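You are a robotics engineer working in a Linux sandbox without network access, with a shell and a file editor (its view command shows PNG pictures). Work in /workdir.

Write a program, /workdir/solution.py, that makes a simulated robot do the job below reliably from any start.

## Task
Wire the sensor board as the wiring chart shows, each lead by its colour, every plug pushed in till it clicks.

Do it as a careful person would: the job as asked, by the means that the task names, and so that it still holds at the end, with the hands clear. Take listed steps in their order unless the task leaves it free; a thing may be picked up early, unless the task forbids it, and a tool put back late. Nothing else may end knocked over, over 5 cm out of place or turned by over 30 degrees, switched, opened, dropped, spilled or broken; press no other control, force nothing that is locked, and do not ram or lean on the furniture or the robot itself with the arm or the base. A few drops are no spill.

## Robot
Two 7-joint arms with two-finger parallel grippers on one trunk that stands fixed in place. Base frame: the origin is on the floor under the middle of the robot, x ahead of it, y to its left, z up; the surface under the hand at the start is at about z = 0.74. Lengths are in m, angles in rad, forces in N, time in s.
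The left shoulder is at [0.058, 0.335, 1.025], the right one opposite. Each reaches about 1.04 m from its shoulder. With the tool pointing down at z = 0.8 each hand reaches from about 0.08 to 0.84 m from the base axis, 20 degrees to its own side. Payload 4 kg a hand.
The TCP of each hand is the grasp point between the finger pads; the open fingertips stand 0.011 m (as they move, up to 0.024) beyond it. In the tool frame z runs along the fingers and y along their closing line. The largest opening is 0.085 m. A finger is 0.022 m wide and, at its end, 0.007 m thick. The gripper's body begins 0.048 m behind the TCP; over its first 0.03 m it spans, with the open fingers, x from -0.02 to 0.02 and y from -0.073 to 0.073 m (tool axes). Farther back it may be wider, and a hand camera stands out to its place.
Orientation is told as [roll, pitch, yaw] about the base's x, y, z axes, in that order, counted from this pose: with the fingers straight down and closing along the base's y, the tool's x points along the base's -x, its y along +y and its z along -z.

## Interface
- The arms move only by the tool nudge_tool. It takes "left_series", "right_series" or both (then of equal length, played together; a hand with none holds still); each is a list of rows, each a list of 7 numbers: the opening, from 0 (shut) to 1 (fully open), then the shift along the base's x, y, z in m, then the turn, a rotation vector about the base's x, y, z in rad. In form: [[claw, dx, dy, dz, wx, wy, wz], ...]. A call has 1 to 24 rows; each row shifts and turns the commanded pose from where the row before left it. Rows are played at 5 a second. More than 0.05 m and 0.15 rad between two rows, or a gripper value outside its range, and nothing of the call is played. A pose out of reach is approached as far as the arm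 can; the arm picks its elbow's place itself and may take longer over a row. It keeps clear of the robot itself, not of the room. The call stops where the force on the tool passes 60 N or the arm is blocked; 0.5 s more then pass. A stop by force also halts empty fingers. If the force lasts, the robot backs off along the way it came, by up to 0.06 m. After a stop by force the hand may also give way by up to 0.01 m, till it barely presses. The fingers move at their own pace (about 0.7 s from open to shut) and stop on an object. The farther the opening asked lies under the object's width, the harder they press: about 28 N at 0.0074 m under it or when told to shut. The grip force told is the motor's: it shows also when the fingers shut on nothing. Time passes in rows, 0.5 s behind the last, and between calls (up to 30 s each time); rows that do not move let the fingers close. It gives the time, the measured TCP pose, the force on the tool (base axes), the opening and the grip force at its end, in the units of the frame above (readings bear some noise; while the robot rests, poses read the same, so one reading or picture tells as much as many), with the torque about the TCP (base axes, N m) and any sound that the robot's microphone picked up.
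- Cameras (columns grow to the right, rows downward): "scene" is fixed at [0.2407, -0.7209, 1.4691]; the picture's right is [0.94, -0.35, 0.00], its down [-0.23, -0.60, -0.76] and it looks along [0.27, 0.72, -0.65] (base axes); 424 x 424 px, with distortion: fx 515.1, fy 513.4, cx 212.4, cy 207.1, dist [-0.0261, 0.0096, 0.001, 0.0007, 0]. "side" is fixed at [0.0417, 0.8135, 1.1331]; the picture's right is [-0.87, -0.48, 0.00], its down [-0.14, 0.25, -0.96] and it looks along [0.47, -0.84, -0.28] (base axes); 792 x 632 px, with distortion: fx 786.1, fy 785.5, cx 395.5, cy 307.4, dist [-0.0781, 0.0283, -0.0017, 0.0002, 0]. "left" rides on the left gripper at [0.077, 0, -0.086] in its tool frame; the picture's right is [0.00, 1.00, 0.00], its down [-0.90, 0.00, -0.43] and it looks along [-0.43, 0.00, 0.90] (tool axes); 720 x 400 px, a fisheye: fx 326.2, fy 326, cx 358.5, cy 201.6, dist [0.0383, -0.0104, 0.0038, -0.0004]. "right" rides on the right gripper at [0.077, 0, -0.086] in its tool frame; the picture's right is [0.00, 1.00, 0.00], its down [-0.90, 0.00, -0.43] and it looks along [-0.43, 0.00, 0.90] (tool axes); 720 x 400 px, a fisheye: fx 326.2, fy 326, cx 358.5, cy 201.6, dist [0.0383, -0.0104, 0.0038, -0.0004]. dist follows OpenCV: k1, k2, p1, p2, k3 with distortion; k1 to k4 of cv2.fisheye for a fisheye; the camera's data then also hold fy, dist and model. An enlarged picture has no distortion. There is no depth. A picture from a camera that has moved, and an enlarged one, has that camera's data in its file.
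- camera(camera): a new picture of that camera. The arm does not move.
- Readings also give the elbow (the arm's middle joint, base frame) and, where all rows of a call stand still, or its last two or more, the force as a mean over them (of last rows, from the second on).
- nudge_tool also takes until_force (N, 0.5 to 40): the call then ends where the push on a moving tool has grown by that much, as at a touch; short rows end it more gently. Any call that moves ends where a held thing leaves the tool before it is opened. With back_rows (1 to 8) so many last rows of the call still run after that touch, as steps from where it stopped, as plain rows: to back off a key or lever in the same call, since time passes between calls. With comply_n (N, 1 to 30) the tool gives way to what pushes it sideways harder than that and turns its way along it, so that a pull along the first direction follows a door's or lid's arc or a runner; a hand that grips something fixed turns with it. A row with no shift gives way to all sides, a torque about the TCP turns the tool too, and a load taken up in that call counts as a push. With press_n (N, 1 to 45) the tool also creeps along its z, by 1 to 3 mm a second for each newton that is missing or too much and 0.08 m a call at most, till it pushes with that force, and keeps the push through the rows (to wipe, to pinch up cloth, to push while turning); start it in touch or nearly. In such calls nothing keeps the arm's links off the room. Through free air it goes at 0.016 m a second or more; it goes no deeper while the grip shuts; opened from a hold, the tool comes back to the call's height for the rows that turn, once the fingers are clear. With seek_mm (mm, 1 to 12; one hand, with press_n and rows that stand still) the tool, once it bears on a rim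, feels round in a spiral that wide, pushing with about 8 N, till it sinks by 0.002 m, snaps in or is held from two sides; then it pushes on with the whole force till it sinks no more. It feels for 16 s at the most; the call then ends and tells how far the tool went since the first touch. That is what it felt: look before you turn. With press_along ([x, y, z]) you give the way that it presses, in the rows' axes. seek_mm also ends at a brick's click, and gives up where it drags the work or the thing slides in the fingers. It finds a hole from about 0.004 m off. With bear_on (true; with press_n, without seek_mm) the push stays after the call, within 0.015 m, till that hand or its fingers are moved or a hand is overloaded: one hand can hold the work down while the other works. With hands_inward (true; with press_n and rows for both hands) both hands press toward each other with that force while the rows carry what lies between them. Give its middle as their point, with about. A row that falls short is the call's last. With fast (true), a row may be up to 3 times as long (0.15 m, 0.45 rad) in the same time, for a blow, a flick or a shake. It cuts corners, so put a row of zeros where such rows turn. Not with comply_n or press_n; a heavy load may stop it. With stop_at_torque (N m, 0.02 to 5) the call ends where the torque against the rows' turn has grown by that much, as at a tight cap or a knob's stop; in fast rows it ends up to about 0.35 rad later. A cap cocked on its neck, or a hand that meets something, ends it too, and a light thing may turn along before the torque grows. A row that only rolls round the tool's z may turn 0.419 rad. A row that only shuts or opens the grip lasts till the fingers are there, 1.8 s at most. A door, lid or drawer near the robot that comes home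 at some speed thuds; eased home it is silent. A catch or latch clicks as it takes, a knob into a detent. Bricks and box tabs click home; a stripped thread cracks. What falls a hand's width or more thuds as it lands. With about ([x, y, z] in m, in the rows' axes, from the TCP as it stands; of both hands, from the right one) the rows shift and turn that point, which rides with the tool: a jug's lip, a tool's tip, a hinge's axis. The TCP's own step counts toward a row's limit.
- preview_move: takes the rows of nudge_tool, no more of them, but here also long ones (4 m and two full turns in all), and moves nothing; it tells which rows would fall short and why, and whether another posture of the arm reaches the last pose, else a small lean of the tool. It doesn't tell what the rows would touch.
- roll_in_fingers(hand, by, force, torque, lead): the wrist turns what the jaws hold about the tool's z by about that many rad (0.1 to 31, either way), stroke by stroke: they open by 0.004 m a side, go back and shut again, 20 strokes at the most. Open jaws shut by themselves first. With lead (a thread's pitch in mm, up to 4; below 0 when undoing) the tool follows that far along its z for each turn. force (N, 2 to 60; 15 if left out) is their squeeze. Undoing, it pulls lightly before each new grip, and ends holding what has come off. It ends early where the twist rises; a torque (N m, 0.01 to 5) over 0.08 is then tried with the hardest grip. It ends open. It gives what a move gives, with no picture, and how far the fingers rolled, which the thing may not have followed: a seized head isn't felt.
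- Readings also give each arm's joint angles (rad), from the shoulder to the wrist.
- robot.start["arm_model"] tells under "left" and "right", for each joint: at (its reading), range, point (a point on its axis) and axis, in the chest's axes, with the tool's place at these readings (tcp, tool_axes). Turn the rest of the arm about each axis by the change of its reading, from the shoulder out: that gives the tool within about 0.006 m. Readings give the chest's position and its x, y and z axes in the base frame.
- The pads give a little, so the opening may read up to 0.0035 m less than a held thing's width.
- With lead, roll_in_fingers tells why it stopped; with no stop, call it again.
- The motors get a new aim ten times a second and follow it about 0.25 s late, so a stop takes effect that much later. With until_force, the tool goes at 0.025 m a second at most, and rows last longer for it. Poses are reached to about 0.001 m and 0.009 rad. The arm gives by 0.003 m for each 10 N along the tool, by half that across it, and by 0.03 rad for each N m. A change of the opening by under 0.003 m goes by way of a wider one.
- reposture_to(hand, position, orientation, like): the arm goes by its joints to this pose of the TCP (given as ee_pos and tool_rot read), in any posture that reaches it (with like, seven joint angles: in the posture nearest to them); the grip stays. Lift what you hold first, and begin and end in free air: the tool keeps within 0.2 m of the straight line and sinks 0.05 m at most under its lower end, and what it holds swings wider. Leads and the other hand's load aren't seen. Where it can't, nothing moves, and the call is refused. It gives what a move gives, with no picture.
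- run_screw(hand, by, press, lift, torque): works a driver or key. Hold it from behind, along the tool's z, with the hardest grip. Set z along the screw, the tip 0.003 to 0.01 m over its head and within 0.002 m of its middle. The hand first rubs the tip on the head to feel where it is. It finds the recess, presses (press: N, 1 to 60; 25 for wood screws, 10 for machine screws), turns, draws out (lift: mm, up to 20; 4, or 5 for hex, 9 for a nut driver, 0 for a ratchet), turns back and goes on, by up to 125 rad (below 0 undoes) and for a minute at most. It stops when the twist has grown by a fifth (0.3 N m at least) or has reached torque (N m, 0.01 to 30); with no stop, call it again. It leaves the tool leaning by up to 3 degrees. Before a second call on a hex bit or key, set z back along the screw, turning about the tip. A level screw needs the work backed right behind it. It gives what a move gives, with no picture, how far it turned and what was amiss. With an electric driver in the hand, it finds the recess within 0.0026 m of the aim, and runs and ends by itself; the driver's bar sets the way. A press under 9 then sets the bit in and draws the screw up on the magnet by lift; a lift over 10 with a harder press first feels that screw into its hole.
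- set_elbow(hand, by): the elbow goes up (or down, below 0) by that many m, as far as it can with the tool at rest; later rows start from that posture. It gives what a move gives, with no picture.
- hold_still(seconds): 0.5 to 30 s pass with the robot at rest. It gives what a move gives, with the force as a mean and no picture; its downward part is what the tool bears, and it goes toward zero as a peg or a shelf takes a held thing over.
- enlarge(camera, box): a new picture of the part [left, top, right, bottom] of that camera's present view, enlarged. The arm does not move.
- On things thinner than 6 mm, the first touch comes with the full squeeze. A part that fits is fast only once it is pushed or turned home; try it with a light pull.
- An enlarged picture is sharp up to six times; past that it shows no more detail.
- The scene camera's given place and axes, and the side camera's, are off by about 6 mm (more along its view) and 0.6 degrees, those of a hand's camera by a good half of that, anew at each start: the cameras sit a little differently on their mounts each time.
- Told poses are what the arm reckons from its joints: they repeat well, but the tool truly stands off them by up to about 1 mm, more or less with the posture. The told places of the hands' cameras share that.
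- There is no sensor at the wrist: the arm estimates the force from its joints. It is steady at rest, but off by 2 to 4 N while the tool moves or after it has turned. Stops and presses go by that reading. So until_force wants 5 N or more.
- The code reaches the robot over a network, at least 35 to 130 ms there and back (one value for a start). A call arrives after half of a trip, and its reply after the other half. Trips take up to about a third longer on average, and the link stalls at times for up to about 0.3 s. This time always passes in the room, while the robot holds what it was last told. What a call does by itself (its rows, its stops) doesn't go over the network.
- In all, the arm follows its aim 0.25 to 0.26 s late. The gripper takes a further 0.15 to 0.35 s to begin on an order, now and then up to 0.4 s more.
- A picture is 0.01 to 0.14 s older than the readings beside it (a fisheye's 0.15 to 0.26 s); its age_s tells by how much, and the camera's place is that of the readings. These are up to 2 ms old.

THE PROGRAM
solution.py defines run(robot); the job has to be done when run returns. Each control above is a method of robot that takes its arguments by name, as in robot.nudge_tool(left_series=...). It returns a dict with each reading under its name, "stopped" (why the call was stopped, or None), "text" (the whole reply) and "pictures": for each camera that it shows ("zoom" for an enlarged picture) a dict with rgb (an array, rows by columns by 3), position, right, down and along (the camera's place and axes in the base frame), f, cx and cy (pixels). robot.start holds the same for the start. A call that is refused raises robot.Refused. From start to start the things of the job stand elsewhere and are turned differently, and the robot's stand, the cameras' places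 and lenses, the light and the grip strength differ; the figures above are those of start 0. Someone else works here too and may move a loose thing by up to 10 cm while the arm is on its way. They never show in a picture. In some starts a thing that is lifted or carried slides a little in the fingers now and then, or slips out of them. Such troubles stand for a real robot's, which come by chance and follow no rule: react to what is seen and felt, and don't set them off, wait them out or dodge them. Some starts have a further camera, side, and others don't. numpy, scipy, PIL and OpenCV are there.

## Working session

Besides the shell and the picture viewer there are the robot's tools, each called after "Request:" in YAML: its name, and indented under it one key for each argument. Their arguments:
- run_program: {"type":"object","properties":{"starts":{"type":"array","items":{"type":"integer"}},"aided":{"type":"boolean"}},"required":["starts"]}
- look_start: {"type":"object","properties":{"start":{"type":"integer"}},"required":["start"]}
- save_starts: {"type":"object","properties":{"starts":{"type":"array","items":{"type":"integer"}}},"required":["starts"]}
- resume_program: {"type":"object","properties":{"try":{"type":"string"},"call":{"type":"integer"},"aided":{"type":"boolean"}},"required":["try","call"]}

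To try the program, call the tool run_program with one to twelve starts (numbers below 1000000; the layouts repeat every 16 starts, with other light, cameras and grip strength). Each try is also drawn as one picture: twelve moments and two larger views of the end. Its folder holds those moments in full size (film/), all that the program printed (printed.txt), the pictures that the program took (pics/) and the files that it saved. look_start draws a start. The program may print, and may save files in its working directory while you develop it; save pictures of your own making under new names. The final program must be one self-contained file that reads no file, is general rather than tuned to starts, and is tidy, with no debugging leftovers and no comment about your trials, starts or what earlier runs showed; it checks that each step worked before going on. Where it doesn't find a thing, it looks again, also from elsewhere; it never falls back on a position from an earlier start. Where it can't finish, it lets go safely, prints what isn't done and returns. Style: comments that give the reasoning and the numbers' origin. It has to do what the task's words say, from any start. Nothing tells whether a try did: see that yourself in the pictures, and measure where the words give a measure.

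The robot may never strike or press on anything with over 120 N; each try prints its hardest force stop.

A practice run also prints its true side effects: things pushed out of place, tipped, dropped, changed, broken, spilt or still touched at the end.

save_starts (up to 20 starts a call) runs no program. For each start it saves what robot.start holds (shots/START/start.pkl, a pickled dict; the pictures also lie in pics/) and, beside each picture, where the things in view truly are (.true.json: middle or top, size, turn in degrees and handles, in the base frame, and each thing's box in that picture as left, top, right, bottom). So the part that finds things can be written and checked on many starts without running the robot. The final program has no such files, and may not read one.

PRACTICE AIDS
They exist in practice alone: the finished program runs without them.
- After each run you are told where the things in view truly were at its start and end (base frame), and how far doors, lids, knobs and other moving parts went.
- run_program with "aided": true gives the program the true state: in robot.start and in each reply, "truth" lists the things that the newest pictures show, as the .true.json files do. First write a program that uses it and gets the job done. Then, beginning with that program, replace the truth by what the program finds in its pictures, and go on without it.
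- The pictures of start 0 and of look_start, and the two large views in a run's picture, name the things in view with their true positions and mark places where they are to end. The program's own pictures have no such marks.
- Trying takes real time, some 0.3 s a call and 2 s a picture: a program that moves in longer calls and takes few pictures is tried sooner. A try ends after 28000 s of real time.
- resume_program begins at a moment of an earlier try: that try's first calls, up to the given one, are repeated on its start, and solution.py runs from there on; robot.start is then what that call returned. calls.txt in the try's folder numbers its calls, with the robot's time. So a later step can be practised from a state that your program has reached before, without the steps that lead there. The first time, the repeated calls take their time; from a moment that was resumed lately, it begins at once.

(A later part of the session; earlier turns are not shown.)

```bash
cd /workdir && cat src/d_plug.py src/e_table.py
```

```text
# ---------------------------------------------------------------- plugs

def plug_template():
    """Patches of a lying plug as (distance from the tip, sideways) and their
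    weights: body, boot, then collar and flanks, which lack the colour."""
    patches = ((np.linspace(0.026, 0.041, 6), (-0.005, -0.002, 0.002, 0.005), 0.6),
               (np.linspace(0.046, 0.062, 6), (-0.001, 0.001), 0.25),
               (np.linspace(0.012, 0.018, 3), (-0.004, 0, 0.004), -0.3),
               (np.linspace(0.026, 0.041, 4), (-0.0115, 0.0115), -0.25),
               (np.linspace(0.051, 0.058, 3), (-0.0075, 0.0075), -0.15))
    points = [grid(along, across) for along, across, _ in patches]
    return np.vstack(points), np.concatenate([np.full(len(p), w / len(p)) for p, (_, _, w) in zip(points, patches)])


def find_plugs(view, colour, area, z=LYING_Z):
    """Loose plugs of one colour on the rectified area (1 mm a pixel), best first.
    The body is three times as thick as the cable; the dark nose gives the sense."""
    area = area + (z - area[0, 0, 2]) * UP
    mask, tint = view.mask(colour), view.tint(colour)
    thick = cv2.filter2D(view.sample(mask, area), -1, disc(13) / disc(13).sum())
    peaks = np.argwhere((thick == ndimage.maximum_filter(thick, 13)) & (thick > 0.55))
    peaks = sorted(peaks, key=lambda p: -thick[tuple(p)])
    template, weights = plug_template()
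    nose = grid(np.linspace(0.002, 0.008, 4), (-0.002, 0, 0.002))
    dark = np.clip((0.7 - view.value) / 0.25, 0, 1) * (1 - mask)
    poses = grid(np.radians(np.arange(0, 360, 6)), np.arange(0.024, 0.043, 0.002), np.arange(-0.003, 0.0031, 0.0015))
    axis = np.c_[np.cos(poses[:, 0]), np.sin(poses[:, 0]), np.zeros(len(poses))]
    left = np.cross(UP, axis)
    found, tried = [], []
    for peak in peaks:
        middle = area[tuple(peak)]
        if len(tried) == 12 or any(np.linalg.norm(middle - t) < 0.008 for t in tried):
            continue
        tried.append(middle)
        tips = middle + poses[:, 1:2] * axis + poses[:, 2:] * left

        def seen(image, patch):
            return view.sample(image, tips[:, None] - patch[:, :1] * axis[:, None] + patch[:, 1:] * left[:, None])

        score = seen(mask, template) @ weights + 0.3 * seen(dark, nose).mean(1)
        best = score.argmax()
        # Blur lets a cable that ends behind something pass for a plug. Measured at
        # half its colour's strength it is under 11 mm wide, a plug 14 mm or more.
        body = view.sample(tint, sheet(tips[best] - 0.026 * axis[best] + 0.012 * left[best], -left[best], -axis[best], 0.024, 0.016, 0.001))
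        thin = excess(13 - np.median(np.sum(body > body.max() / 2, 1)))
        found.append(Plug(tips[best], axis[best], score[best] / 1.15 - 0.06 * thin))
    plugs = []
    for plug in sorted(found, key=lambda p: -p.score):
        if plug.score > 0.58 and all(np.linalg.norm(body_of(plug) - body_of(p)) > 0.012 for p in plugs):
            plugs.append(plug)
    return plugs


def body_of(plug):
    return plug.tip - BODY_AT * plug.axis


def outline(view, tip, axis):
    """The coloured part's outline as this camera sees it: points in the plug's
    frame, and their outward normals in the picture."""
    turn = np.linspace(0, 2 * np.pi, 48, endpoint=False)
    stations = PLUG_PROFILE + ((PLUG_LENGTH, CABLE_RADIUS + 0.0003), (0.07, CABLE_RADIUS + 0.0003))
    rings = [np.c_[np.full(48, -s), r * np.cos(turn), r * np.sin(turn)] for s, r in stations]
    pieces = []
    for ring_pair in list(zip(rings[:3], rings[1:4])) + [rings[4:]]:
        local = np.vstack(ring_pair)
        pixels = view.project(tip + local @ frame(axis)).astype(np.float32)
        hull = cv2.convexHull(pixels, returnPoints=False).ravel()
        pieces.append((local[hull], pixels[hull]))
    points, normals = [], []
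    for index, (local, pixels) in enumerate(pieces[:3]):
        others = [p for i, (_, p) in enumerate(pieces) if i != index]
        for a in range(len(local)):
            edge = pixels[a] - pixels[a - 1]
            normal = np.array([edge[1], -edge[0]]) / max(np.linalg.norm(edge), 1e-6)
            normal *= np.sign(normal @ (pixels[a] - pixels.mean(0)))
            count = max(1, round(np.linalg.norm(local[a] - local[a - 1]) / 0.001))
            for share in (np.arange(count) + 0.5) / count:
                beyond = tuple(map(float, pixels[a - 1] + share * edge + 0.3 * normal))
                if all(cv2.pointPolygonTest(other, beyond, False) < 0 for other in others):
                    points.append(local[a - 1] + share * (local[a] - local[a - 1]))
                    normals.append(normal)
    return np.array(points), np.array(normals)


def fit_plug(view, colour, guess, slack, start=None, search=0.004, half_width=1.0):
    """The pose whose outline meets the colour's edges in an enlarged picture
    taken from behind. slack is the guess's doubt: along, sideways, up, yaw and
    pitch; the search begins that many (start) off it. Edges more than half_width
    beside the axis are left out. The score is the share of the outline that
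    found its edge."""
    tint = cv2.GaussianBlur(view.tint(colour), (0, 0), 1.0)
    axes, middle = frame(guess.axis), body_of(guess)
    per_metre = view.focal[0] / np.linalg.norm(middle - view.origin)
    # A sixth unknown is how far the colour bleeds over its edge: 0.06 mm or so.
    slack = np.r_[slack, 0.00007]

    def pose(x):
        axis = heading(x[3], x[4]) @ axes
        return middle + x[:3] @ axes + BODY_AT * axis, axis

    def seen(x, local):
        tip, axis = pose(x)
        return view.project(tip + local @ frame(axis))

    x, score = np.zeros(6) if start is None else np.r_[start, 0.0], 0.0
    for reach in (search, 0.6 * search, 0.0015, 0.001, 0.0007):
        local, normals = outline(view, *pose(x))
        keep = np.abs(local[:, 1]) < half_width
        local, normals = local[keep], normals[keep]
        pixels = seen(x, local)
        steps = np.linspace(-1, 1, 41) * reach * per_metre
        line = pixels[:, None] + steps[:, None] * normals[:, None]
        gap = max(1.5, 0.2 * reach * per_metre) * normals[:, None]
        drop = sample_pixels(tint, line - gap) - sample_pixels(tint, line + gap)
        # Near the strongest drop the response is flat, so take its middle.
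        near = np.abs(steps - steps[drop.argmax(1)][:, None]) <= np.linalg.norm(gap[0])
        weight = np.clip(drop - 0.6 * drop.max(1, keepdims=True), 1e-9, None) * near
        edge = (weight @ steps) / weight.sum(1)
        sure = np.clip(drop.max(1) / 0.2 - 0.25, 0, 1)

        def misses(x):
            return (np.sum((seen(x, local) - pixels) * normals, 1) - edge) / per_metre + 0.00006 + x[5]

        # Neighbouring points err together, so each counts as if 0.5 mm in doubt.
        x = x + slack * least_squares(lambda d: np.r_[sure * misses(x + slack * d) / 0.0005, x / slack + d],
                                      np.zeros(6), loss="soft_l1", f_scale=0.6, max_nfev=20).x
        score = np.mean((sure > 0.5) & (np.abs(misses(x)) < 0.0005))
    return Plug(*pose(x), score)


def fit_lying_plug(view, colour, guess):
    """The plug that lies within 35 mm of the guess, or None."""
    near = [p for p in find_plugs(view, colour, square(body_of(guess), 0.04)) if p.axis @ guess.axis > 0.8]
    if not near:
        return None
    rough = min(near, key=lambda p: np.linalg.norm(body_of(p) - body_of(guess)))
    plug = fit_plug(view, colour, rough, (0.005, 0.004, 0.002, 0.2, 0.06))
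    if plug.score < 0.55:
        return None
    # Height and pitch are in doubt by 0.8 mm and 0.025 rad; a plug within three
    # times that of lying flat does lie flat, as does one that would dip into the table.
    if body_of(plug)[2] - LYING_Z < 0.0025 and plug.axis[2] < 0.075:
        axis = heading(yaw_of(plug.axis))
        body = view.on_plane(view.project(body_of(plug)), LYING_Z * UP, UP)
        return Plug(body + BODY_AT * axis, axis, plug.score)
    return plug


def fit_held_plug(view, colour, guess):
    """As fit_plug, for a plug between the pads. They fix it sideways, but it may
    have slid along itself or tipped, so the best overlap is searched first. The
    pads mirror the colour, so the edges next to them are left out."""
    inside = grid(np.linspace(0.024, 0.042, 7), (-0.005, 0, 0.005), (0.005,))
    inside = np.vstack([inside, grid(np.linspace(0.047, 0.054, 4), (-0.002, 0.002), (0.0,))])
    outside = np.vstack([grid((0.013, 0.016, 0.019), (-0.003, 0, 0.003), (0.007,)),
                         grid((0.053, 0.056, 0.059), (-0.0056, 0.0056), (0.0,))])
    mask, axes = view.mask(colour), frame(guess.axis)

    def overlap(slide, pitch):
        axis = heading(0.0, pitch) @ axes
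        tip = body_of(guess) + slide * guess.axis + BODY_AT * axis
        filled, spilled = (view.sample(mask, tip + (p * [-1, 1, 1]) @ frame(axis)).mean() for p in (inside, outside))
        return filled - 0.7 * spilled - 0.1 * abs(pitch) - 2 * abs(slide)

    slide, pitch = max(grid(np.arange(-0.02, 0.0201, 0.001), np.arange(-0.6, 0.61, 0.1)), key=lambda x: overlap(*x))
    return fit_plug(view, colour, guess, (0.003, 0.0005, 0.001, 0.02, 0.06), [slide, 0, 0, 0, pitch], 0.0025, 0.0058)


def shows_plugged(view, board, lead, socket):
    """The socket's ring is hidden, and the lead's colour stands where body and boot
    should be, though other cables may pass before them."""
    points = socket - np.linspace(0.012, 0.036, 13)[:, None] * board.inward
    return not find_sockets(view, board, socket, 0.005, 0.005) and view.sample(view.mask(lead.colour), points).mean() > 0.3


def shows_home(view, board, lead, socket):
    """A tug can draw a plug out by 2 or 3 mm without a sound. The body's front edge
    tells that to 0.8 mm, also if the plug sags. Only half of the outline shows
    where the plug has the block's colour."""
    guess = Plug(socket + SEATED_DEPTH * board.inward, board.inward, 1.0)
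    plug = fit_plug(view, lead.colour, guess, (0.003, 0.002, 0.001, 0.06, 0.06))
    to_edge = PLUG_PROFILE[0][0]
    edge = view.on_plane(view.project(plug.tip - to_edge * plug.axis), SOCKET_Z * UP, UP)
    return plug.score > 0.35 and board.front(edge) < to_edge - SEATED_DEPTH + 0.0012


# ---------------------------------------------------------------- the table

# Gaps between fingertips and table: just clear of it, and just clear of a cable on it.
LOW_GAP, HIGH_GAP = 0.0012, 2 * CABLE_RADIUS + 0.0005


def cable_points(view, colour, area):
    """Points some 4 mm apart on the middle line of one lead in the rectified
    area (1 mm a pixel), and the line's direction at each."""
    sigma = 2.5
    mask = view.sample(view.mask(colour), area)
    rr, rc, cc = (sigma ** 2 * ndimage.gaussian_filter(mask, sigma, order=o) for o in ((2, 0), (1, 1), (0, 2)))
    # The curvature across a well seen cable is 0.48; a quarter of that will do.
    ridge = (np.hypot(2 * rc, cc - rr) - rr - cc) / 2
    angle = np.arctan2(*(cv2.GaussianBlur(part, (0, 0), 3.0) for part in (2 * rc, cc - rr))) / 2
    rows, columns = np.nonzero(ridge > 0.12)
    pixels, angle = np.c_[columns, rows], angle[rows, columns]
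    across = np.c_[-np.sin(angle), np.cos(angle)]
    crest = np.flatnonzero(np.all([ridge[rows, columns] >= sample_pixels(ridge, pixels + s * across) for s in (-1, 1)], 0))
    kept = crest[np.unique(pixels[crest] // 4, axis=0, return_index=True)[1]]
    sides = unit([area[0, 1] - area[0, 0], area[1, 0] - area[0, 0]])
    return area[rows[kept], columns[kept]], np.c_[np.cos(angle[kept]), np.sin(angle[kept])] @ sides


def follow(points, axes, start):
    """Along the cable from the point nearest the start: for each point the way
    there, the direction onward, and whether that is sure. A straight line
    bridges a gap, such as that under another lead. Any other jump may lead to
    the strand alongside, so it is made only where nothing else goes on."""
    apart = points[None] - points[:, None]
    length = np.linalg.norm(apart, axis=2)
    in_line = np.abs(np.einsum("ijk,ik->ij", apart, axes)) / np.maximum(length, 1e-9)
    joined = np.minimum(in_line, in_line.T) > np.interp(length, (0.008, 0.01, 0.04, 0.07), (0.5, 0.9, 0.9, 1.0))
    first = np.linalg.norm(points - start, axis=1).argmin()
    way, before = dijkstra(length * joined, indices=first, return_predecessors=True)
    sure = np.isfinite(way)
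    while not np.isfinite(way).all():
        last = np.where(np.isfinite(way), way, -1).argmax()
        landing = np.where(np.isfinite(way), np.inf, length[last]).argmin()
        joined[last, landing] = joined[landing, last] = True
        way, before = dijkstra(length * joined, indices=first, return_predecessors=True)
    behind = np.where(before[:, None] >= 0, points[before * (before >= 0)], start)
    onward = np.where(np.sum((points - behind) * axes, 1)[:, None] < 0, -axes, axes)
    return way + np.linalg.norm(points[first] - start), onward, sure


def spine(plug):
    return plug.tip - np.arange(0.002, PLUG_LENGTH, 0.004)[:, None] * plug.axis


def handle_on(plug, at):
    return Handle(plug.tip - at * plug.axis, plug.axis, PLUG_RADIUS, at, LOW_GAP)


def opening_for(handle):
    """3.5 mm a side for a plug, which is measured to 1 mm; 5 mm for a wavy cable."""
    return 0.022 if handle.radius == PLUG_RADIUS else 0.0145


def spare_for(handle):
    """A plug can still be gripped if a finger comes to stand on a cable beside
    it, and among other cables that is worth a try with any handle."""
    if handle.risk:
        return 0.003
    return excess(HIGH_GAP - handle.gap - 0.0015) if handle.radius == PLUG_RADIUS else 0.0


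def cable_handles_near(view, lead, handle):
    """Handles on the cable within 25 mm of this one and much in line with it, the nearest first."""
    near = [handle._replace(point=point, axis=axis * np.sign(axis @ handle.axis), slack=handle.slack - (point - handle.point) @ handle.axis)
            for point, axis in zip(*cable_points(view, lead.colour, square(handle.point, 0.04)))
            if abs(axis @ handle.axis) > 0.85 and np.linalg.norm(point - handle.point) < 0.025]
    near = [each for each in near if each.slack > PLUG_LENGTH + FINGER_HALF_WIDTH]
    return sorted(near, key=lambda each: np.linalg.norm(each.point - handle.point))


def on_table(view, points):
    """The table reads about 1 and its shadows 0.6; the floor is far darker."""
    return view.sample(view.light, points) > 0.5


def off_sight_line(view, through, point):
    """How far the camera's line of sight through one point passes from another."""
    return np.linalg.norm(np.cross(point - view.origin, unit(through - view.origin)))


class Table:
    """What a picture from over each half of the table shows of the leads. seated
    gives each lead's sockets that hold a plug; phantoms are (lead, place) where a
    close look has found none."""

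    def __init__(self, views, board, seated, phantoms):
        self.views, self.board, self.leads = views, board, list(seated)
        # From the rail's edge to beyond the table's, and 0.2 m past the rail's ends.
        self.area = sheet(board.point(0.42, 0.65, CABLE_Z), -board.left, board.inward, 1.3, 0.405, 0.001)
        self.plugs = {lead: self._loose_plugs(lead, sockets, [place for each, place in phantoms if each is lead])
                      for lead, sockets in seated.items()}

    def _aside(self, view, points):
        return np.abs(self.board.leftward(points) - self.board.leftward(view.origin))

    def view_of(self, point):
        return min(self.views, key=lambda view: self._aside(view, point))

    def _sightings(self, view, lead, sockets):
        # Beyond 50 degrees to the side a plug is too distorted to tell.
        columns = self._aside(view, self.area[0]) < 1.2 * (view.origin[2] - TABLE_Z)
        for plug in find_plugs(view, lead.colour, self.area[:, columns]):
            seated = any(off_sight_line(view, body_of(plug), socket - 0.025 * self.board.inward) < 0.015 for socket in sockets)
            # One that hangs over the edge has the floor round it.
            if not seated and on_table(view, square(body_of(plug), 0.025)).mean() > 0.4:
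                yield plug

    def _loose_plugs(self, lead, sockets, phantoms):
        """Crossings of a cable score up to 0.76, half covered plugs from 0.64. What
        stands in the air shifts between the two views, so agreement counts."""
        missing = len(lead.sockets) - len(sockets)
        sightings = [list(self._sightings(view, lead, sockets)) if missing else [] for view in self.views]
        rated = []
        for view, plugs, others in zip(self.views, sightings, sightings[::-1]):
            for plug in plugs:
                agreed = any(np.linalg.norm(plug.tip - p.tip) < 0.012 and plug.axis @ p.axis > 0.9 for p in others)
                doubted = any(np.linalg.norm(body_of(plug) - place) < 0.015 for place in phantoms)
                score = plug.score + 0.15 * agreed - 0.2 * doubted
                if score > 0.72:
                    rated.append((score - 0.3 * self._aside(view, plug.tip), plug))
        kept = []
        for _, plug in sorted(rated, key=lambda pair: -pair[0]):
            if all(np.linalg.norm(body_of(plug) - body_of(p)) > 0.012 for p in kept):
                kept.append(plug)
        return kept[:missing]

    def _plug_beside(self, handle):
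        axes, outer = frame(heading(yaw_of(handle.axis))), opening_for(handle) / 2 + FINGER_THICKNESS
        for plug in (p for plugs in self.plugs.values() for p in plugs):
            if handle.radius == PLUG_RADIUS and np.linalg.norm(spine(plug) - handle.point, axis=1).min() < 0.01:
                continue
            # Up at another plug's height the finger is some 3 mm thicker.
            along, aside, _ = np.abs((spine(plug)[:-3] - handle.point) @ axes.T).T
            if np.any((along < FINGER_HALF_WIDTH + PLUG_RADIUS) & (aside < outer + 0.003 + PLUG_RADIUS)):
                return True
        return False

    def access(self, lead, handle, close=None):
        """The handle with its gap and risk, judged by the close view if there is
        one. The fingers may stop over cables that lie beside a plug. But one that
        passes over it may be caught between the pads, and its own plug be pulled out."""
        if self._plug_beside(handle):
            return handle._replace(risk=np.inf)
        views = [close] if close else self.views
        distance = min(np.linalg.norm(handle.point - view.origin) for view in views)
        others = [each for each in self.leads if each is not lead]
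        # Up close a cable shows its full colour, and the block's glow on the table does not.
        least = 0.99 if close else 0.5

        def taken(leads, points):
            """How many more of these points, 1 mm apart, show colour than grain and blur explain."""
            shown = np.zeros(len(points), bool)
            for each in leads:
                shown |= np.all([view.sample(view.mask(each.colour), points, 1.0) > least for view in views], 0)
            return excess(shown.sum() - 40 * distance)

        def patch(along, aside, height):
            local = grid(np.arange(*along, 0.001), np.arange(*aside, 0.001))
            return handle.point + local @ frame(handle.axis)[:2] + height * UP

        def own(along, aside):
            """The lead's own colour counts only where the handle itself cannot be what is seen."""
            points = patch(along, aside, floor)
            beside = [unit(np.cross(points - view.origin, handle.axis)) @ (handle.point - view.origin) for view in views]
            return taken([lead], points[np.abs(beside).min(0) > max(handle.radius, 0.004) + 0.0015 + 0.005 * distance])

        floor, outer = CABLE_Z - handle.point[2], opening_for(handle) / 2 + FINGER_THICKNESS + 0.001
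        pads, across = (-FINGER_HALF_WIDTH - 0.001, FINGER_HALF_WIDTH + 0.001), (-outer, outer)
        if handle.radius < PLUG_RADIUS:
            # Cables hang from the sockets or arch up, and the fingers would press them down.
            clutter = own(pads, across) + max(taken(others, patch(pads, across, up)) for up in np.arange(0, 0.045, 0.008))
        else:
            # A cable on the plug shows on its top and also round it; what the steel
            # collar mirrors does not. Collar and nose are 22 mm long, and have no colour.
            tip, back = handle.slack, pads[0] - 0.004
            halo = np.vstack([patch((back, tip), (0.0105, 0.013), 0.0), patch((back, tip), (-0.0125, -0.01), 0.0),
                              patch((tip + 0.002, tip + 0.006), (-0.011, 0.012), 0.0)])
            clutter = min(own((back - 0.01, tip), (-outer, 0)), own((back - 0.01, tip), (0, outer)))
            for each in self.leads:
                top = patch((tip - 0.017 + 0.01 * distance if each is lead else back, tip - 0.003), (-0.003, 0.004), 0.004)
                clutter += taken([each], top) * (taken([each], halo) > 0)
            if own(pads, across) or taken(others, patch(pads, across, floor)):
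                handle = handle._replace(gap=HIGH_GAP)
        # A cable right across the fingers' place covers about 130 points.
        return handle._replace(risk=(clutter > 0) + clutter / 130)

    @cached_property
    def _room(self):
        area = self.area[::2, ::2]
        free = [on_table(view, area) & (view.sample(view.saturation, area) < 0.25) for view in self.views]
        nearer = self._aside(self.views[0], area) < self._aside(self.views[1], area)
        return 0.002 * ndimage.distance_transform_edt(np.where(nearer, *free))

    def room(self, points):
        """How far these points are from any lead and from the table's edge."""
        return sample_pixels(self._room, (points - self.area[0, 0]) @ np.array([-self.board.left, self.board.inward]).T / 0.002)

    def handles(self, lead, plug, anchor):
        """Where to take hold to move this plug, and where its tip is. A plug that
        is not seen (None) is taken to lie on beyond the cable's far end."""
        middle = body_of(plug) if plug else self._middle(lead)
        view = self.view_of(middle)
        points, axes = cable_points(view, lead.colour, self.area)
        for each in self.plugs[lead]:
            clear = np.linalg.norm(points[:, None] - spine(each), axis=2).min(1) > 0.012
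            points, axes = points[clear], axes[clear]
        handles = [handle_on(plug, at) for at in (0.033, 0.025, 0.017, 0.04)] if plug else []
        if len(points) < 5:
            return handles, middle
        if plug:
            way, onward, followed = follow(points, axes, plug.tip - (PLUG_LENGTH + 0.005) * plug.axis)
            slack, toward, end = way + PLUG_LENGTH + 0.005, -onward, plug.tip
        else:
            known = [p.tip - PLUG_LENGTH * p.axis for p in self.plugs[lead]]
            start = anchor if anchor is not None else (known + [points[self.board.front(points).argmin()]])[0]
            way, toward, followed = follow(points, axes, view.on_plane(view.project(start), CABLE_Z * UP, UP))
            slack = max(CABLE_LENGTH, way[followed].max()) - way + PLUG_LENGTH
            last = np.where(slack > 0, way, 0).argmax()
            end = points[last] + slack[last] * toward[last]
        # The pads stay behind the boot, and on the table.
        good = (slack > PLUG_LENGTH + FINGER_HALF_WIDTH) & (self.board.front(points) > 0.03)
        good &= np.array([on_table(view, square(point, 0.015)).mean() > 0.7 for point in points], bool)
        # A stretch that is in the air shows elsewhere in the other view.
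        lying = np.all([each.sample(cv2.dilate(each.mask(lead.colour), disc(5)), points, 1.0) > 0.2 for each in self.views], 0)
        risk = 2.0 - followed - lying
        return handles + [Handle(points[i], toward[i], CABLE_RADIUS, slack[i], 0.0, risk[i]) for i in np.flatnonzero(good)], end

    def _middle(self, lead):
        weight = sum(view.sample(view.mask(lead.colour), self.area[::3, ::3]) for view in self.views) + 1e-9
        return np.average(self.area[::3, ::3].reshape(-1, 3), 0, weight.ravel())
```

```bash
cd /workdir && cat src/f_arms.py src/g_grip.py src/h_survey.py
```

```text
# ---------------------------------------------------------------- arms

# With the wrist as it starts, its last joint is at its limit when the hand
# faces the board. The flipped wrist (joints 5 and 7 half a turn on, joint 6
# mirrored, elbow outward) leaves nearly half a turn free each way. The flip is
# made with the hand tilted almost into line with the forearm, where it is short.
FLIP_PLACE = np.array([0.47, 0.33, 1.05])
FLIP_TILT = 0.8
FLIPPED = [-1.7, 0.42, -2.07, 2.31, -1.83, -0.57, -1.27]
PARK_PLACE = np.array([0.32, 0.56, 1.1])
SHOULDER = np.array([0.058, 0.335, 1.025])
WRIST_BEHIND_TCP = 0.31


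def mirrored(point, hand):
    return point * [1, SIDE[hand], 1]


def tool_rot(yaw, tilt=0.0, roll=0.0):
    """The hand faces yaw, with its camera behind; tilt swings the fingers forward."""
    return Rotation.from_euler("ZXY", [yaw, roll, -tilt]).as_matrix() @ TOOL_DOWN


def tool_angles(hand, rot):
    """Yaw, tilt and roll. Yaw is counted so that no turn passes the wrist's
    stop, which lies where the hand faces its own elbow."""
    yaw, roll, pitch = Rotation.from_matrix(rot @ TOOL_DOWN).as_euler("ZXY")
    forearm = -0.7 * SIDE[hand]
    return np.array([forearm + wrap(yaw - forearm), -pitch, roll])


def strain_at(hand, wrist, yaw):
    """0 for an easy pose, 1 to 2 near the arm's limits, more beyond them. From
    shoulder to wrist the two links allow 0.24 to 0.735 m; the hand can face up
    to 2.9 rad away from its arm's bearing."""
    arm = wrist - mirrored(SHOULDER, hand)
    length = np.linalg.norm(arm, axis=-1)
    twist = np.abs(wrap(yaw - np.arctan2(arm[..., 1], arm[..., 0])))
    return (12 * excess(length - 0.64) + 300 * excess(length - 0.72)
            + 12 * excess(0.33 - length) + 1.5 * excess(twist - 2.3))


def strain(hand, pose):
    tcp, rot = pose
    return strain_at(hand, tcp - WRIST_BEHIND_TCP * rot[:, 2], tool_angles(hand, rot)[0])


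def other(hand):
    return HANDS[1 - HANDS.index(hand)]


def raised(pose, by):
    return pose[0] + by * UP, pose[1]


def camera_pose(place, rot):
    return place - rot @ CAMERA_IN_TOOL, rot


class Arms:
    """Moves by poses, (TCP, rotation), and pictures with corrected cameras."""

    def __init__(self, robot):
        self.robot = robot
        self.state = robot.start
        self.opening = {hand: MAX_OPENING for hand in HANDS}
        self.grey, self.offset = {}, {}
        self.sounds = Counter()

    def pose(self, hand):
        rot = Rotation.from_euler("xyz", self.state[hand + "_tool_rot"]).as_matrix() @ TOOL_DOWN
        return np.array(self.state[hand + "_ee_pos"]), rot

    def width(self, hand):
        return self.state[hand + "_opening"]

    def heard(self, *sounds):
        """How often these sounds came since they were last asked for."""
        return sum(self.sounds.pop(sound, 0) for sound in sounds)

    def _note(self, reply):
        self.sounds.update(re.findall("[a-z]+", str(reply.get("heard", ""))))
        return reply

    def angles(self, hand):
        """As tool_angles, but the last joint tells on which side of its stop the
        hand is. It reads 0 where the hand faces along the forearm, about 1.2 rad inward."""
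        angles = tool_angles(hand, self.pose(hand)[1])
        about = -SIDE[hand] * (self.state[hand + "_joint angles"][6] + 1.2)
        return np.r_[about + wrap(angles[0] - about), angles[1:]]

    def _rows(self, hand, poses, step, turn):
        rows, (tcp, rot), end = [], self.pose(hand), self.angles(hand)
        for goal, goal_rot in poses:
            start, end = end, tool_angles(hand, goal_rot)
            # The elbow can make room for a small turn, which so never goes the long way round.
            if abs(wrap(end[0] - start[0])) < 0.8:
                end[0] = start[0] + wrap(end[0] - start[0])
            count = int(max(np.linalg.norm(goal - tcp) / step, np.abs(end - start).sum() / turn)) + 1
            shift = (goal - tcp) / count
            for angles in np.linspace(start, end, count + 1)[1:]:
                after = tool_rot(*angles)
                rows.append([self.opening[hand] / MAX_OPENING, *map(float, shift),
                             *map(float, Rotation.from_matrix(after @ rot.T).as_rotvec())])
                rot = after
            tcp = goal
        return rows

    def play(self, hand, rows, **options):
        self.state = self._note(self.robot.nudge_tool(**{hand + "_series": rows}, **options))
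        if "left the tool" in str(self.state["stopped"]):
            raise Setback(f"a lead slipped out of the {hand} hand")

    def move(self, hand, *poses, opening=None, step=0.045, turn=0.145, settle=False):
        """Through the poses in straight lines. A picture is up to 0.26 s older than
        its readings and the arm lags as much, so settle waits two rows more."""
        if opening is not None:
            self.opening[hand] = opening
        goal, goal_rot = poses[-1]
        # Rows count from the commanded pose, which lies off the true one after a
        # touch; a second go makes up for that.
        for way in (poses, poses[-1:]):
            rows = self._rows(hand, way, step, turn) + [self._still(hand)] * (2 if settle else 0)
            for first in range(0, len(rows), 24):
                self.play(hand, rows[first:first + 24])
                if self.state["stopped"]:
                    raise Setback(f"the {hand} hand was {self.state['stopped']}")
            tcp, rot = self.pose(hand)
            if np.linalg.norm(tcp - goal) < 0.006 and Rotation.from_matrix(rot @ goal_rot.T).magnitude() < 0.06:
                return
        raise Setback(f"the {hand} hand fell short of its goal")

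    def _still(self, hand):
        return [self.opening[hand] / MAX_OPENING] + [0.0] * 6

    def feel(self, hand, shift, force, step=0.004):
        """A slow straight move that ends when the push has grown by that force."""
        tcp, rot = self.pose(hand)
        self.play(hand, self._rows(hand, [(tcp + shift, rot)], step, 1.0), until_force=force)
        return bool(self.state["stopped"])

    def tow(self, hand, poses, force):
        """Slowly through the poses; False if it ends early because the pull has grown by that force."""
        rows = self._rows(hand, poses, 0.03, 0.1)
        for first in range(0, len(rows), 24):
            self.play(hand, rows[first:first + 24], until_force=force)
            if self.state["stopped"]:
                return False
        return True

    def grip(self, hand, opening):
        self.opening[hand] = opening
        self.play(hand, [self._still(hand)] * 2)

    def can_reach(self, hand, *poses):
        try:
            reply = self._note(self.robot.preview_move(**{hand + "_series": self._rows(hand, poses, 1.0, 1.5)}))
        except self.robot.Refused:
            return False
        return "would fall short" not in reply["text"]

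    def flip(self, hand):
        """Into the flipped posture, unless shoulder and wrist are still in it."""
        for further in (0.0, 0.1, -0.1):
            joints = self.state[hand + "_joint angles"]
            if joints[1] > 0 > joints[5]:
                return
            self.move(hand, (mirrored(FLIP_PLACE, hand), tool_rot(0.0, FLIP_TILT + further)))
            try:
                self.state = self.robot.reposture_to(hand=hand, position=self.state[hand + "_ee_pos"],
                                                     orientation=self.state[hand + "_tool_rot"], like=FLIPPED)
            except self.robot.Refused as refusal:
                print(f"The {hand} wrist did not flip: {refusal}.")

    def park(self, hand):
        park = mirrored(PARK_PLACE, hand)
        if np.linalg.norm(self.pose(hand)[0] - park) > 0.02:
            self.move(hand, (park, tool_rot(0.0)), opening=MAX_OPENING)

    def calibrate(self, hand, picture):
        self.grey[hand] = table_grey(picture)
        self.offset[hand], quality = camera_offset(View(picture, self.grey[hand]), *self.pose(hand), self.width(hand))
        # Pads that are found score 0.7 or more, on any background.
        return quality > 0.62

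    def view(self, hand, picture):
        return View(picture, self.grey[hand], self.pose(hand)[1] @ self.offset[hand])

    def look(self, hand):
        return self.view(hand, self._note(self.robot.camera(camera=hand))["pictures"][hand])

    def zoom(self, hand, point, size):
        """An enlarged picture, size pixels of the fisheye's wide, round a point."""
        tcp, rot = self.pose(hand)
        first = self.robot.start["pictures"][hand]
        first_rot = Rotation.from_euler("xyz", self.robot.start[hand + "_tool_rot"]).as_matrix() @ TOOL_DOWN
        # Carry the point back to where the camera stood for its first picture.
        local = (point - tcp) @ rot - self.offset[hand]
        pixel = View(first, self.grey[hand]).project(self.robot.start[hand + "_ee_pos"] + first_rot @ local)
        left, top = np.clip(pixel - size / 2, 0, np.array(first["rgb"].shape[1::-1]) - size).astype(int).tolist()
        reply = self._note(self.robot.enlarge(camera=hand, box=[left, top, left + size, top + size]))
        return self.view(hand, reply["pictures"]["zoom"])



# ---------------------------------------------------------------- grips

# The fingers lean forward by 11 degrees: that keeps the gripper's body 9 mm or
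# more off the devices and the beacon's lamp when the plug is home.
TILT = 0.19
# With nearly shut fingers the tips end 23.5 mm beyond the TCP.
FINGERTIP = 0.0235
# The pads' middle takes the plug on its coloured body, this far behind the tip.
GRIPS_AT = (0.034, 0.031, 0.038)
# Openings that pass a plug by 2.5 mm a side, and that just hold it without a squeeze.
NARROW, CAGE = 0.02, 0.0155
# The board's outline as (top, how far it stands out, how far from the block's
# middle it begins): the rail, the faces, and the parts on top of the devices.
BOARD_STEPS = ((TABLE_Z + 0.015, 0.015, 0.0), (TABLE_Z + 0.095, 0.0, 0.0), (TABLE_Z + 0.175, -0.012, 0.12))


def hand_outline(opening):
    """Points of the gripper in its tool frame. Fingers and links are given as
    sections (z, half size in x, half size in y), as seen in pictures of it."""
    half = opening / 2
    sections = np.array([(-0.085, 0.02, 0.05), (-0.06, 0.02, 0.0615 + 0.28 * half), (-0.035, 0.02, 0.046 + 0.6 * half),
                         (-0.012, 0.014, half + 0.029), (0.0155, FINGER_HALF_WIDTH, half + 0.013),
                         (FINGERTIP, FINGER_HALF_WIDTH, half + FINGER_THICKNESS)])
    fingers = grid(np.linspace(-1, 1, 5), np.linspace(-1, 1, 11), np.r_[sections[:, 0], np.arange(-0.08, 0.02, 0.005)])
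    for column in (0, 1):
        fingers[:, column] *= np.interp(fingers[:, 2], sections[:, 0], sections[:, column + 1])
    body = [0.044 * heading(turn) + z * UP for turn in np.arange(0, 6.28, 0.26) for z in (-0.085, -0.12, -0.16)]
    return np.vstack([fingers, body, grid((0.06, 0.08, 0.1), (-0.017, 0.0, 0.017), (-0.075, -0.095, -0.115))])


def grip_pose(handle, tilt=0.0, roll=0.0, opening=0.0):
    """The pads' middle line runs through the handle, and the lowest corner of
    the fingertips keeps its gap."""
    rot = tool_rot(yaw_of(handle.axis), tilt, roll)
    lowest = np.abs(rot[2]) @ [FINGER_HALF_WIDTH, opening / 2 + FINGER_THICKNESS, FINGERTIP]
    return handle.point + (TABLE_Z + handle.gap + lowest - handle.point[2]) / rot[2, 2] * rot[:, 2], rot


def plug_grip(handle):
    """The grip for plugging in. The hand tilts with the plug, but only half way
    with one that its cable props up, as that sinks when it is touched."""
    return grip_pose(handle, TILT + max(handle.axis[2], handle.axis[2] / 2))


def pinch(handle, facing):
    """The grip for shifting, with the hand facing the plug's tip (1) or away from it (-1)."""
    return grip_pose(handle._replace(axis=facing * handle.axis))


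def plug_at(handle):
    return Plug(handle.point + handle.slack * handle.axis, handle.axis, 1.0)


def into_tool(plug, pose):
    tcp, rot = pose
    return Plug((plug.tip - tcp) @ rot, plug.axis @ rot, plug.score)


def out_of_tool(held, pose):
    tcp, rot = pose
    return Plug(tcp + rot @ held.tip, rot @ held.axis, held.score)


def holding_pose(held, tip, yaw, roll=0.0):
    """The pose that puts the held plug level, facing yaw, with its tip there."""
    rot = tool_rot(yaw, TILT, roll)
    rot = Rotation.align_vectors([heading(yaw)], [rot @ held.axis])[0].as_matrix() @ rot
    return tip - rot @ held.tip, rot


def aloft(hand, point, height):
    """The pose that high over a point of the table. The fingers tilt away from
    the shoulder as far as the arm's reach demands."""
    tcp = np.r_[point[:2], TABLE_Z + height]
    yaw = yaw_of(tcp - mirrored(SHOULDER, hand))
    tilt = min(np.arange(TILT, 1.35, 0.05), key=lambda tilt: strain(hand, (tcp, tool_rot(yaw, tilt))) + 0.5 * tilt)
    return tcp, tool_rot(yaw, tilt)


def clearance(board, seated, pose, opening):
    """How far a hand that comes straight down to this pose stays off the board
    and off the plugs in the seated sockets."""
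    tcp, rot = pose
    points = tcp + hand_outline(opening) @ rot.T
    front, left, z = board.front(points), board.leftward(points), points[:, 2]
    gaps = [np.where((z < top) & (np.abs(left) >= begin), front - out, 1.0) for top, out, begin in BOARD_STEPS]
    for socket in seated:
        beside = np.maximum(np.abs(left - board.leftward(socket)) - PLUG_RADIUS, front - PLUG_LENGTH + SEATED_DEPTH)
        gaps.append(np.where(z < SOCKET_Z + PLUG_RADIUS + 0.003, beside, 1.0))
    return np.min(gaps)


def way_in(board, seated, handle):
    """The poses that bring the fingers round a lying plug, last the grip, and
    the plug's handle by then; or None. The knuckles need 70 mm beside a plug.
    Nearer the board the hand leans away from it, slides the plug out between
    loose fingers, and then stands up straight."""
    if clearance(board, seated, plug_grip(handle), opening_for(handle)) > 0.004:
        return [plug_grip(handle)], handle
    left = frame(handle.axis)[1]
    side = np.sign(left @ board.inward)
    for roll in side * np.arange(0.1, 0.4, 0.05):
        down = grip_pose(handle, 0.0, roll, NARROW)
        # The upper finger has to reach down to the plug's middle, or it rides over it.
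        deep = handle.gap + abs(roll) * (CAGE + FINGER_THICKNESS) < PLUG_RADIUS + 0.0006
        if deep and clearance(board, seated, down, NARROW) > 0.002:
            for slide in np.arange(0.005, 0.1, 0.005):
                moved = handle._replace(point=handle.point - side * slide * left)
                poses = [grip_pose(h, 0.0, roll, CAGE) for h in (handle, moved)] + [plug_grip(moved)]
                if all(clearance(board, seated, pose, CAGE) > 0.006 for pose in poses[1:]):
                    return [down] + poses, moved
    return None


# ---------------------------------------------------------------- the survey

def look_at_face(arms, hand, board, left, front=0.19, height=0.17):
    """The camera looks down on the sockets at about 45 degrees, clear of the fingers."""
    arms.park(other(hand))
    place = board.point(front, left, SOCKET_Z + height)
    arms.move(hand, camera_pose(place, tool_rot(board.yaw, 0.42)), opening=MAX_OPENING, settle=True)


class Survey:
    """Finds the board and its sockets, and reads from the chart what joins what."""

    def __init__(self, arms):
        self.arms = arms
        self.board = None
        self.leads = []
        self.sockets = {}

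    def prepare(self):
        arms = self.arms
        start = arms.robot.start["pictures"]
        good = {hand: arms.calibrate(hand, start[hand]) for hand in HANDS}
        blocks = [find_block(arms.view(hand, start[hand])) for hand in HANDS]
        for hand in HANDS:
            if not good[hand]:
                arms.move(hand, (mirrored(FLIP_PLACE, hand), tool_rot(0.0)), settle=True)
                if not arms.calibrate(hand, arms.robot.camera(camera=hand)["pictures"][hand]):
                    raise GiveUp(f"the {hand} camera does not show its fingers clearly")
            arms.flip(hand)
        return [b for b in blocks if b is not None]

    def find_ports(self, guesses):
        arms = self.arms
        for attempt in range(4):
            if attempt >= len(guesses):
                hand = HANDS[attempt % 2]
                arms.park(other(hand))
                arms.move(hand, (mirrored(np.array([0.46, 0.08, 1.08]), hand), tool_rot(0.0, 0.15)), settle=True)
                guess = find_block(arms.look(hand))
            else:
                guess = guesses[attempt]
            if guess is None:
                continue
            # The yellow patch's middle lies some 15 mm behind the front face.
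            board = Board(guess - [0.015, 0, 0], 0.0)
            hand = HANDS[(int(guess[1] < 0) + attempt) % 2]
            look_at_face(arms, hand, board, 0.0)
            view = arms.look(hand)
            ports = pick_ports(sockets_in_view(view, board, 0.0, 0.16, 0.045))
            if ports is not None:
                board = Board.through(ports, ports.mean(0))
                ports = pick_ports(sockets_in_view(view, board, 0.0, 0.11, 0.008))
            if ports is not None:
                self.board = Board.through(ports, ports.mean(0))
                return ports
        raise Setback("the junction block's ports were not found")

    def find_chart(self, first):
        """The white chart can overexpose a camera, which falsifies the hues. So the
        camera comes first that shows the table nearest to mid grey."""
        arms, board = self.arms, self.board
        hand = min(HANDS, key=lambda h: abs(np.mean(arms.grey[h]) - 120))
        places = [(0.0, 0.16, 1.2), (-0.12, 0.18, 1.22), (0.12, 0.18, 1.22), (0.0, 0.22, 1.22), (0.0, 0.1, 1.15)]
        for left, front, z in places[first:] + places[:first]:
            arms.park(other(hand))
            pose = camera_pose(board.point(front, left, z), tool_rot(board.yaw, 0.72))
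            if arms.can_reach(hand, pose):
                arms.move(hand, pose, settle=True)
                rows = read_chart(arms.zoom(hand, board.point(-CHART_BEHIND, left, CHART_Z), 400), board)
                if rows:
                    return rows, hand
            hand = other(hand)
        raise Setback("the wiring chart could not be read")

    def find_devices(self, first_hand, front, height):
        """The devices' sockets and labels; each hand looks along its side of the rail."""
        arms, board = self.arms, self.board
        sockets, labels = [], []
        for hand in (first_hand, other(first_hand)):
            left = DEVICES_AT * SIDE[hand]
            look_at_face(arms, hand, board, left, front, height)
            view = arms.zoom(hand, board.point(0, left, SOCKET_Z + 0.01), 390)
            for socket in sockets_in_view(view, board, left, 0.16, 0.012):
                label = read_label(view, board, socket)
                if label is not None:
                    sockets.append(socket)
                    labels.append(label)
        return sockets, labels

    def make(self):
        guesses, ports = self.prepare(), None
        for attempt, (front, height) in enumerate(((0.2, 0.17), (0.2, 0.21), (0.17, 0.18), (0.23, 0.19))):
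            try:
                ports = self.find_ports(guesses[attempt:]) if ports is None else ports
                rows, hand = self.find_chart(attempt)
                devices, labels = self.find_devices(hand, front, height)
                order = match_names([name for _, _, name in rows], labels)
                break
            except (*SETBACKS, self.arms.robot.Refused) as setback:
                print(f"Setback: {setback}.")
        else:
            raise GiveUp("the board could not be surveyed")
        # The whole row of sockets gives the board's direction better than the block.
        board = self.board = Board.through(np.vstack([ports, devices]), ports.mean(0))
        for (port, hue, _), device in zip(rows, order):
            # The ports are numbered from the left, as printed on the block.
            ends = {f"port {port + 1}": ports[port], f"the device for port {port + 1}": devices[device]}
            self.sockets.update({name: board.point(0, board.leftward(p), SOCKET_Z) for name, p in ends.items()})
            colour = colour_among(hue, [row[1] for row in rows if row[0] != port])
            self.leads.append(Lead(f"lead {port + 1}", colour, tuple(ends)))
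            print(f"Chart: the lead of hue {hue:.0f} joins port {port + 1} to the device "
                  f"{board.leftward(devices[device]):+.3f} m left of the block.")
```

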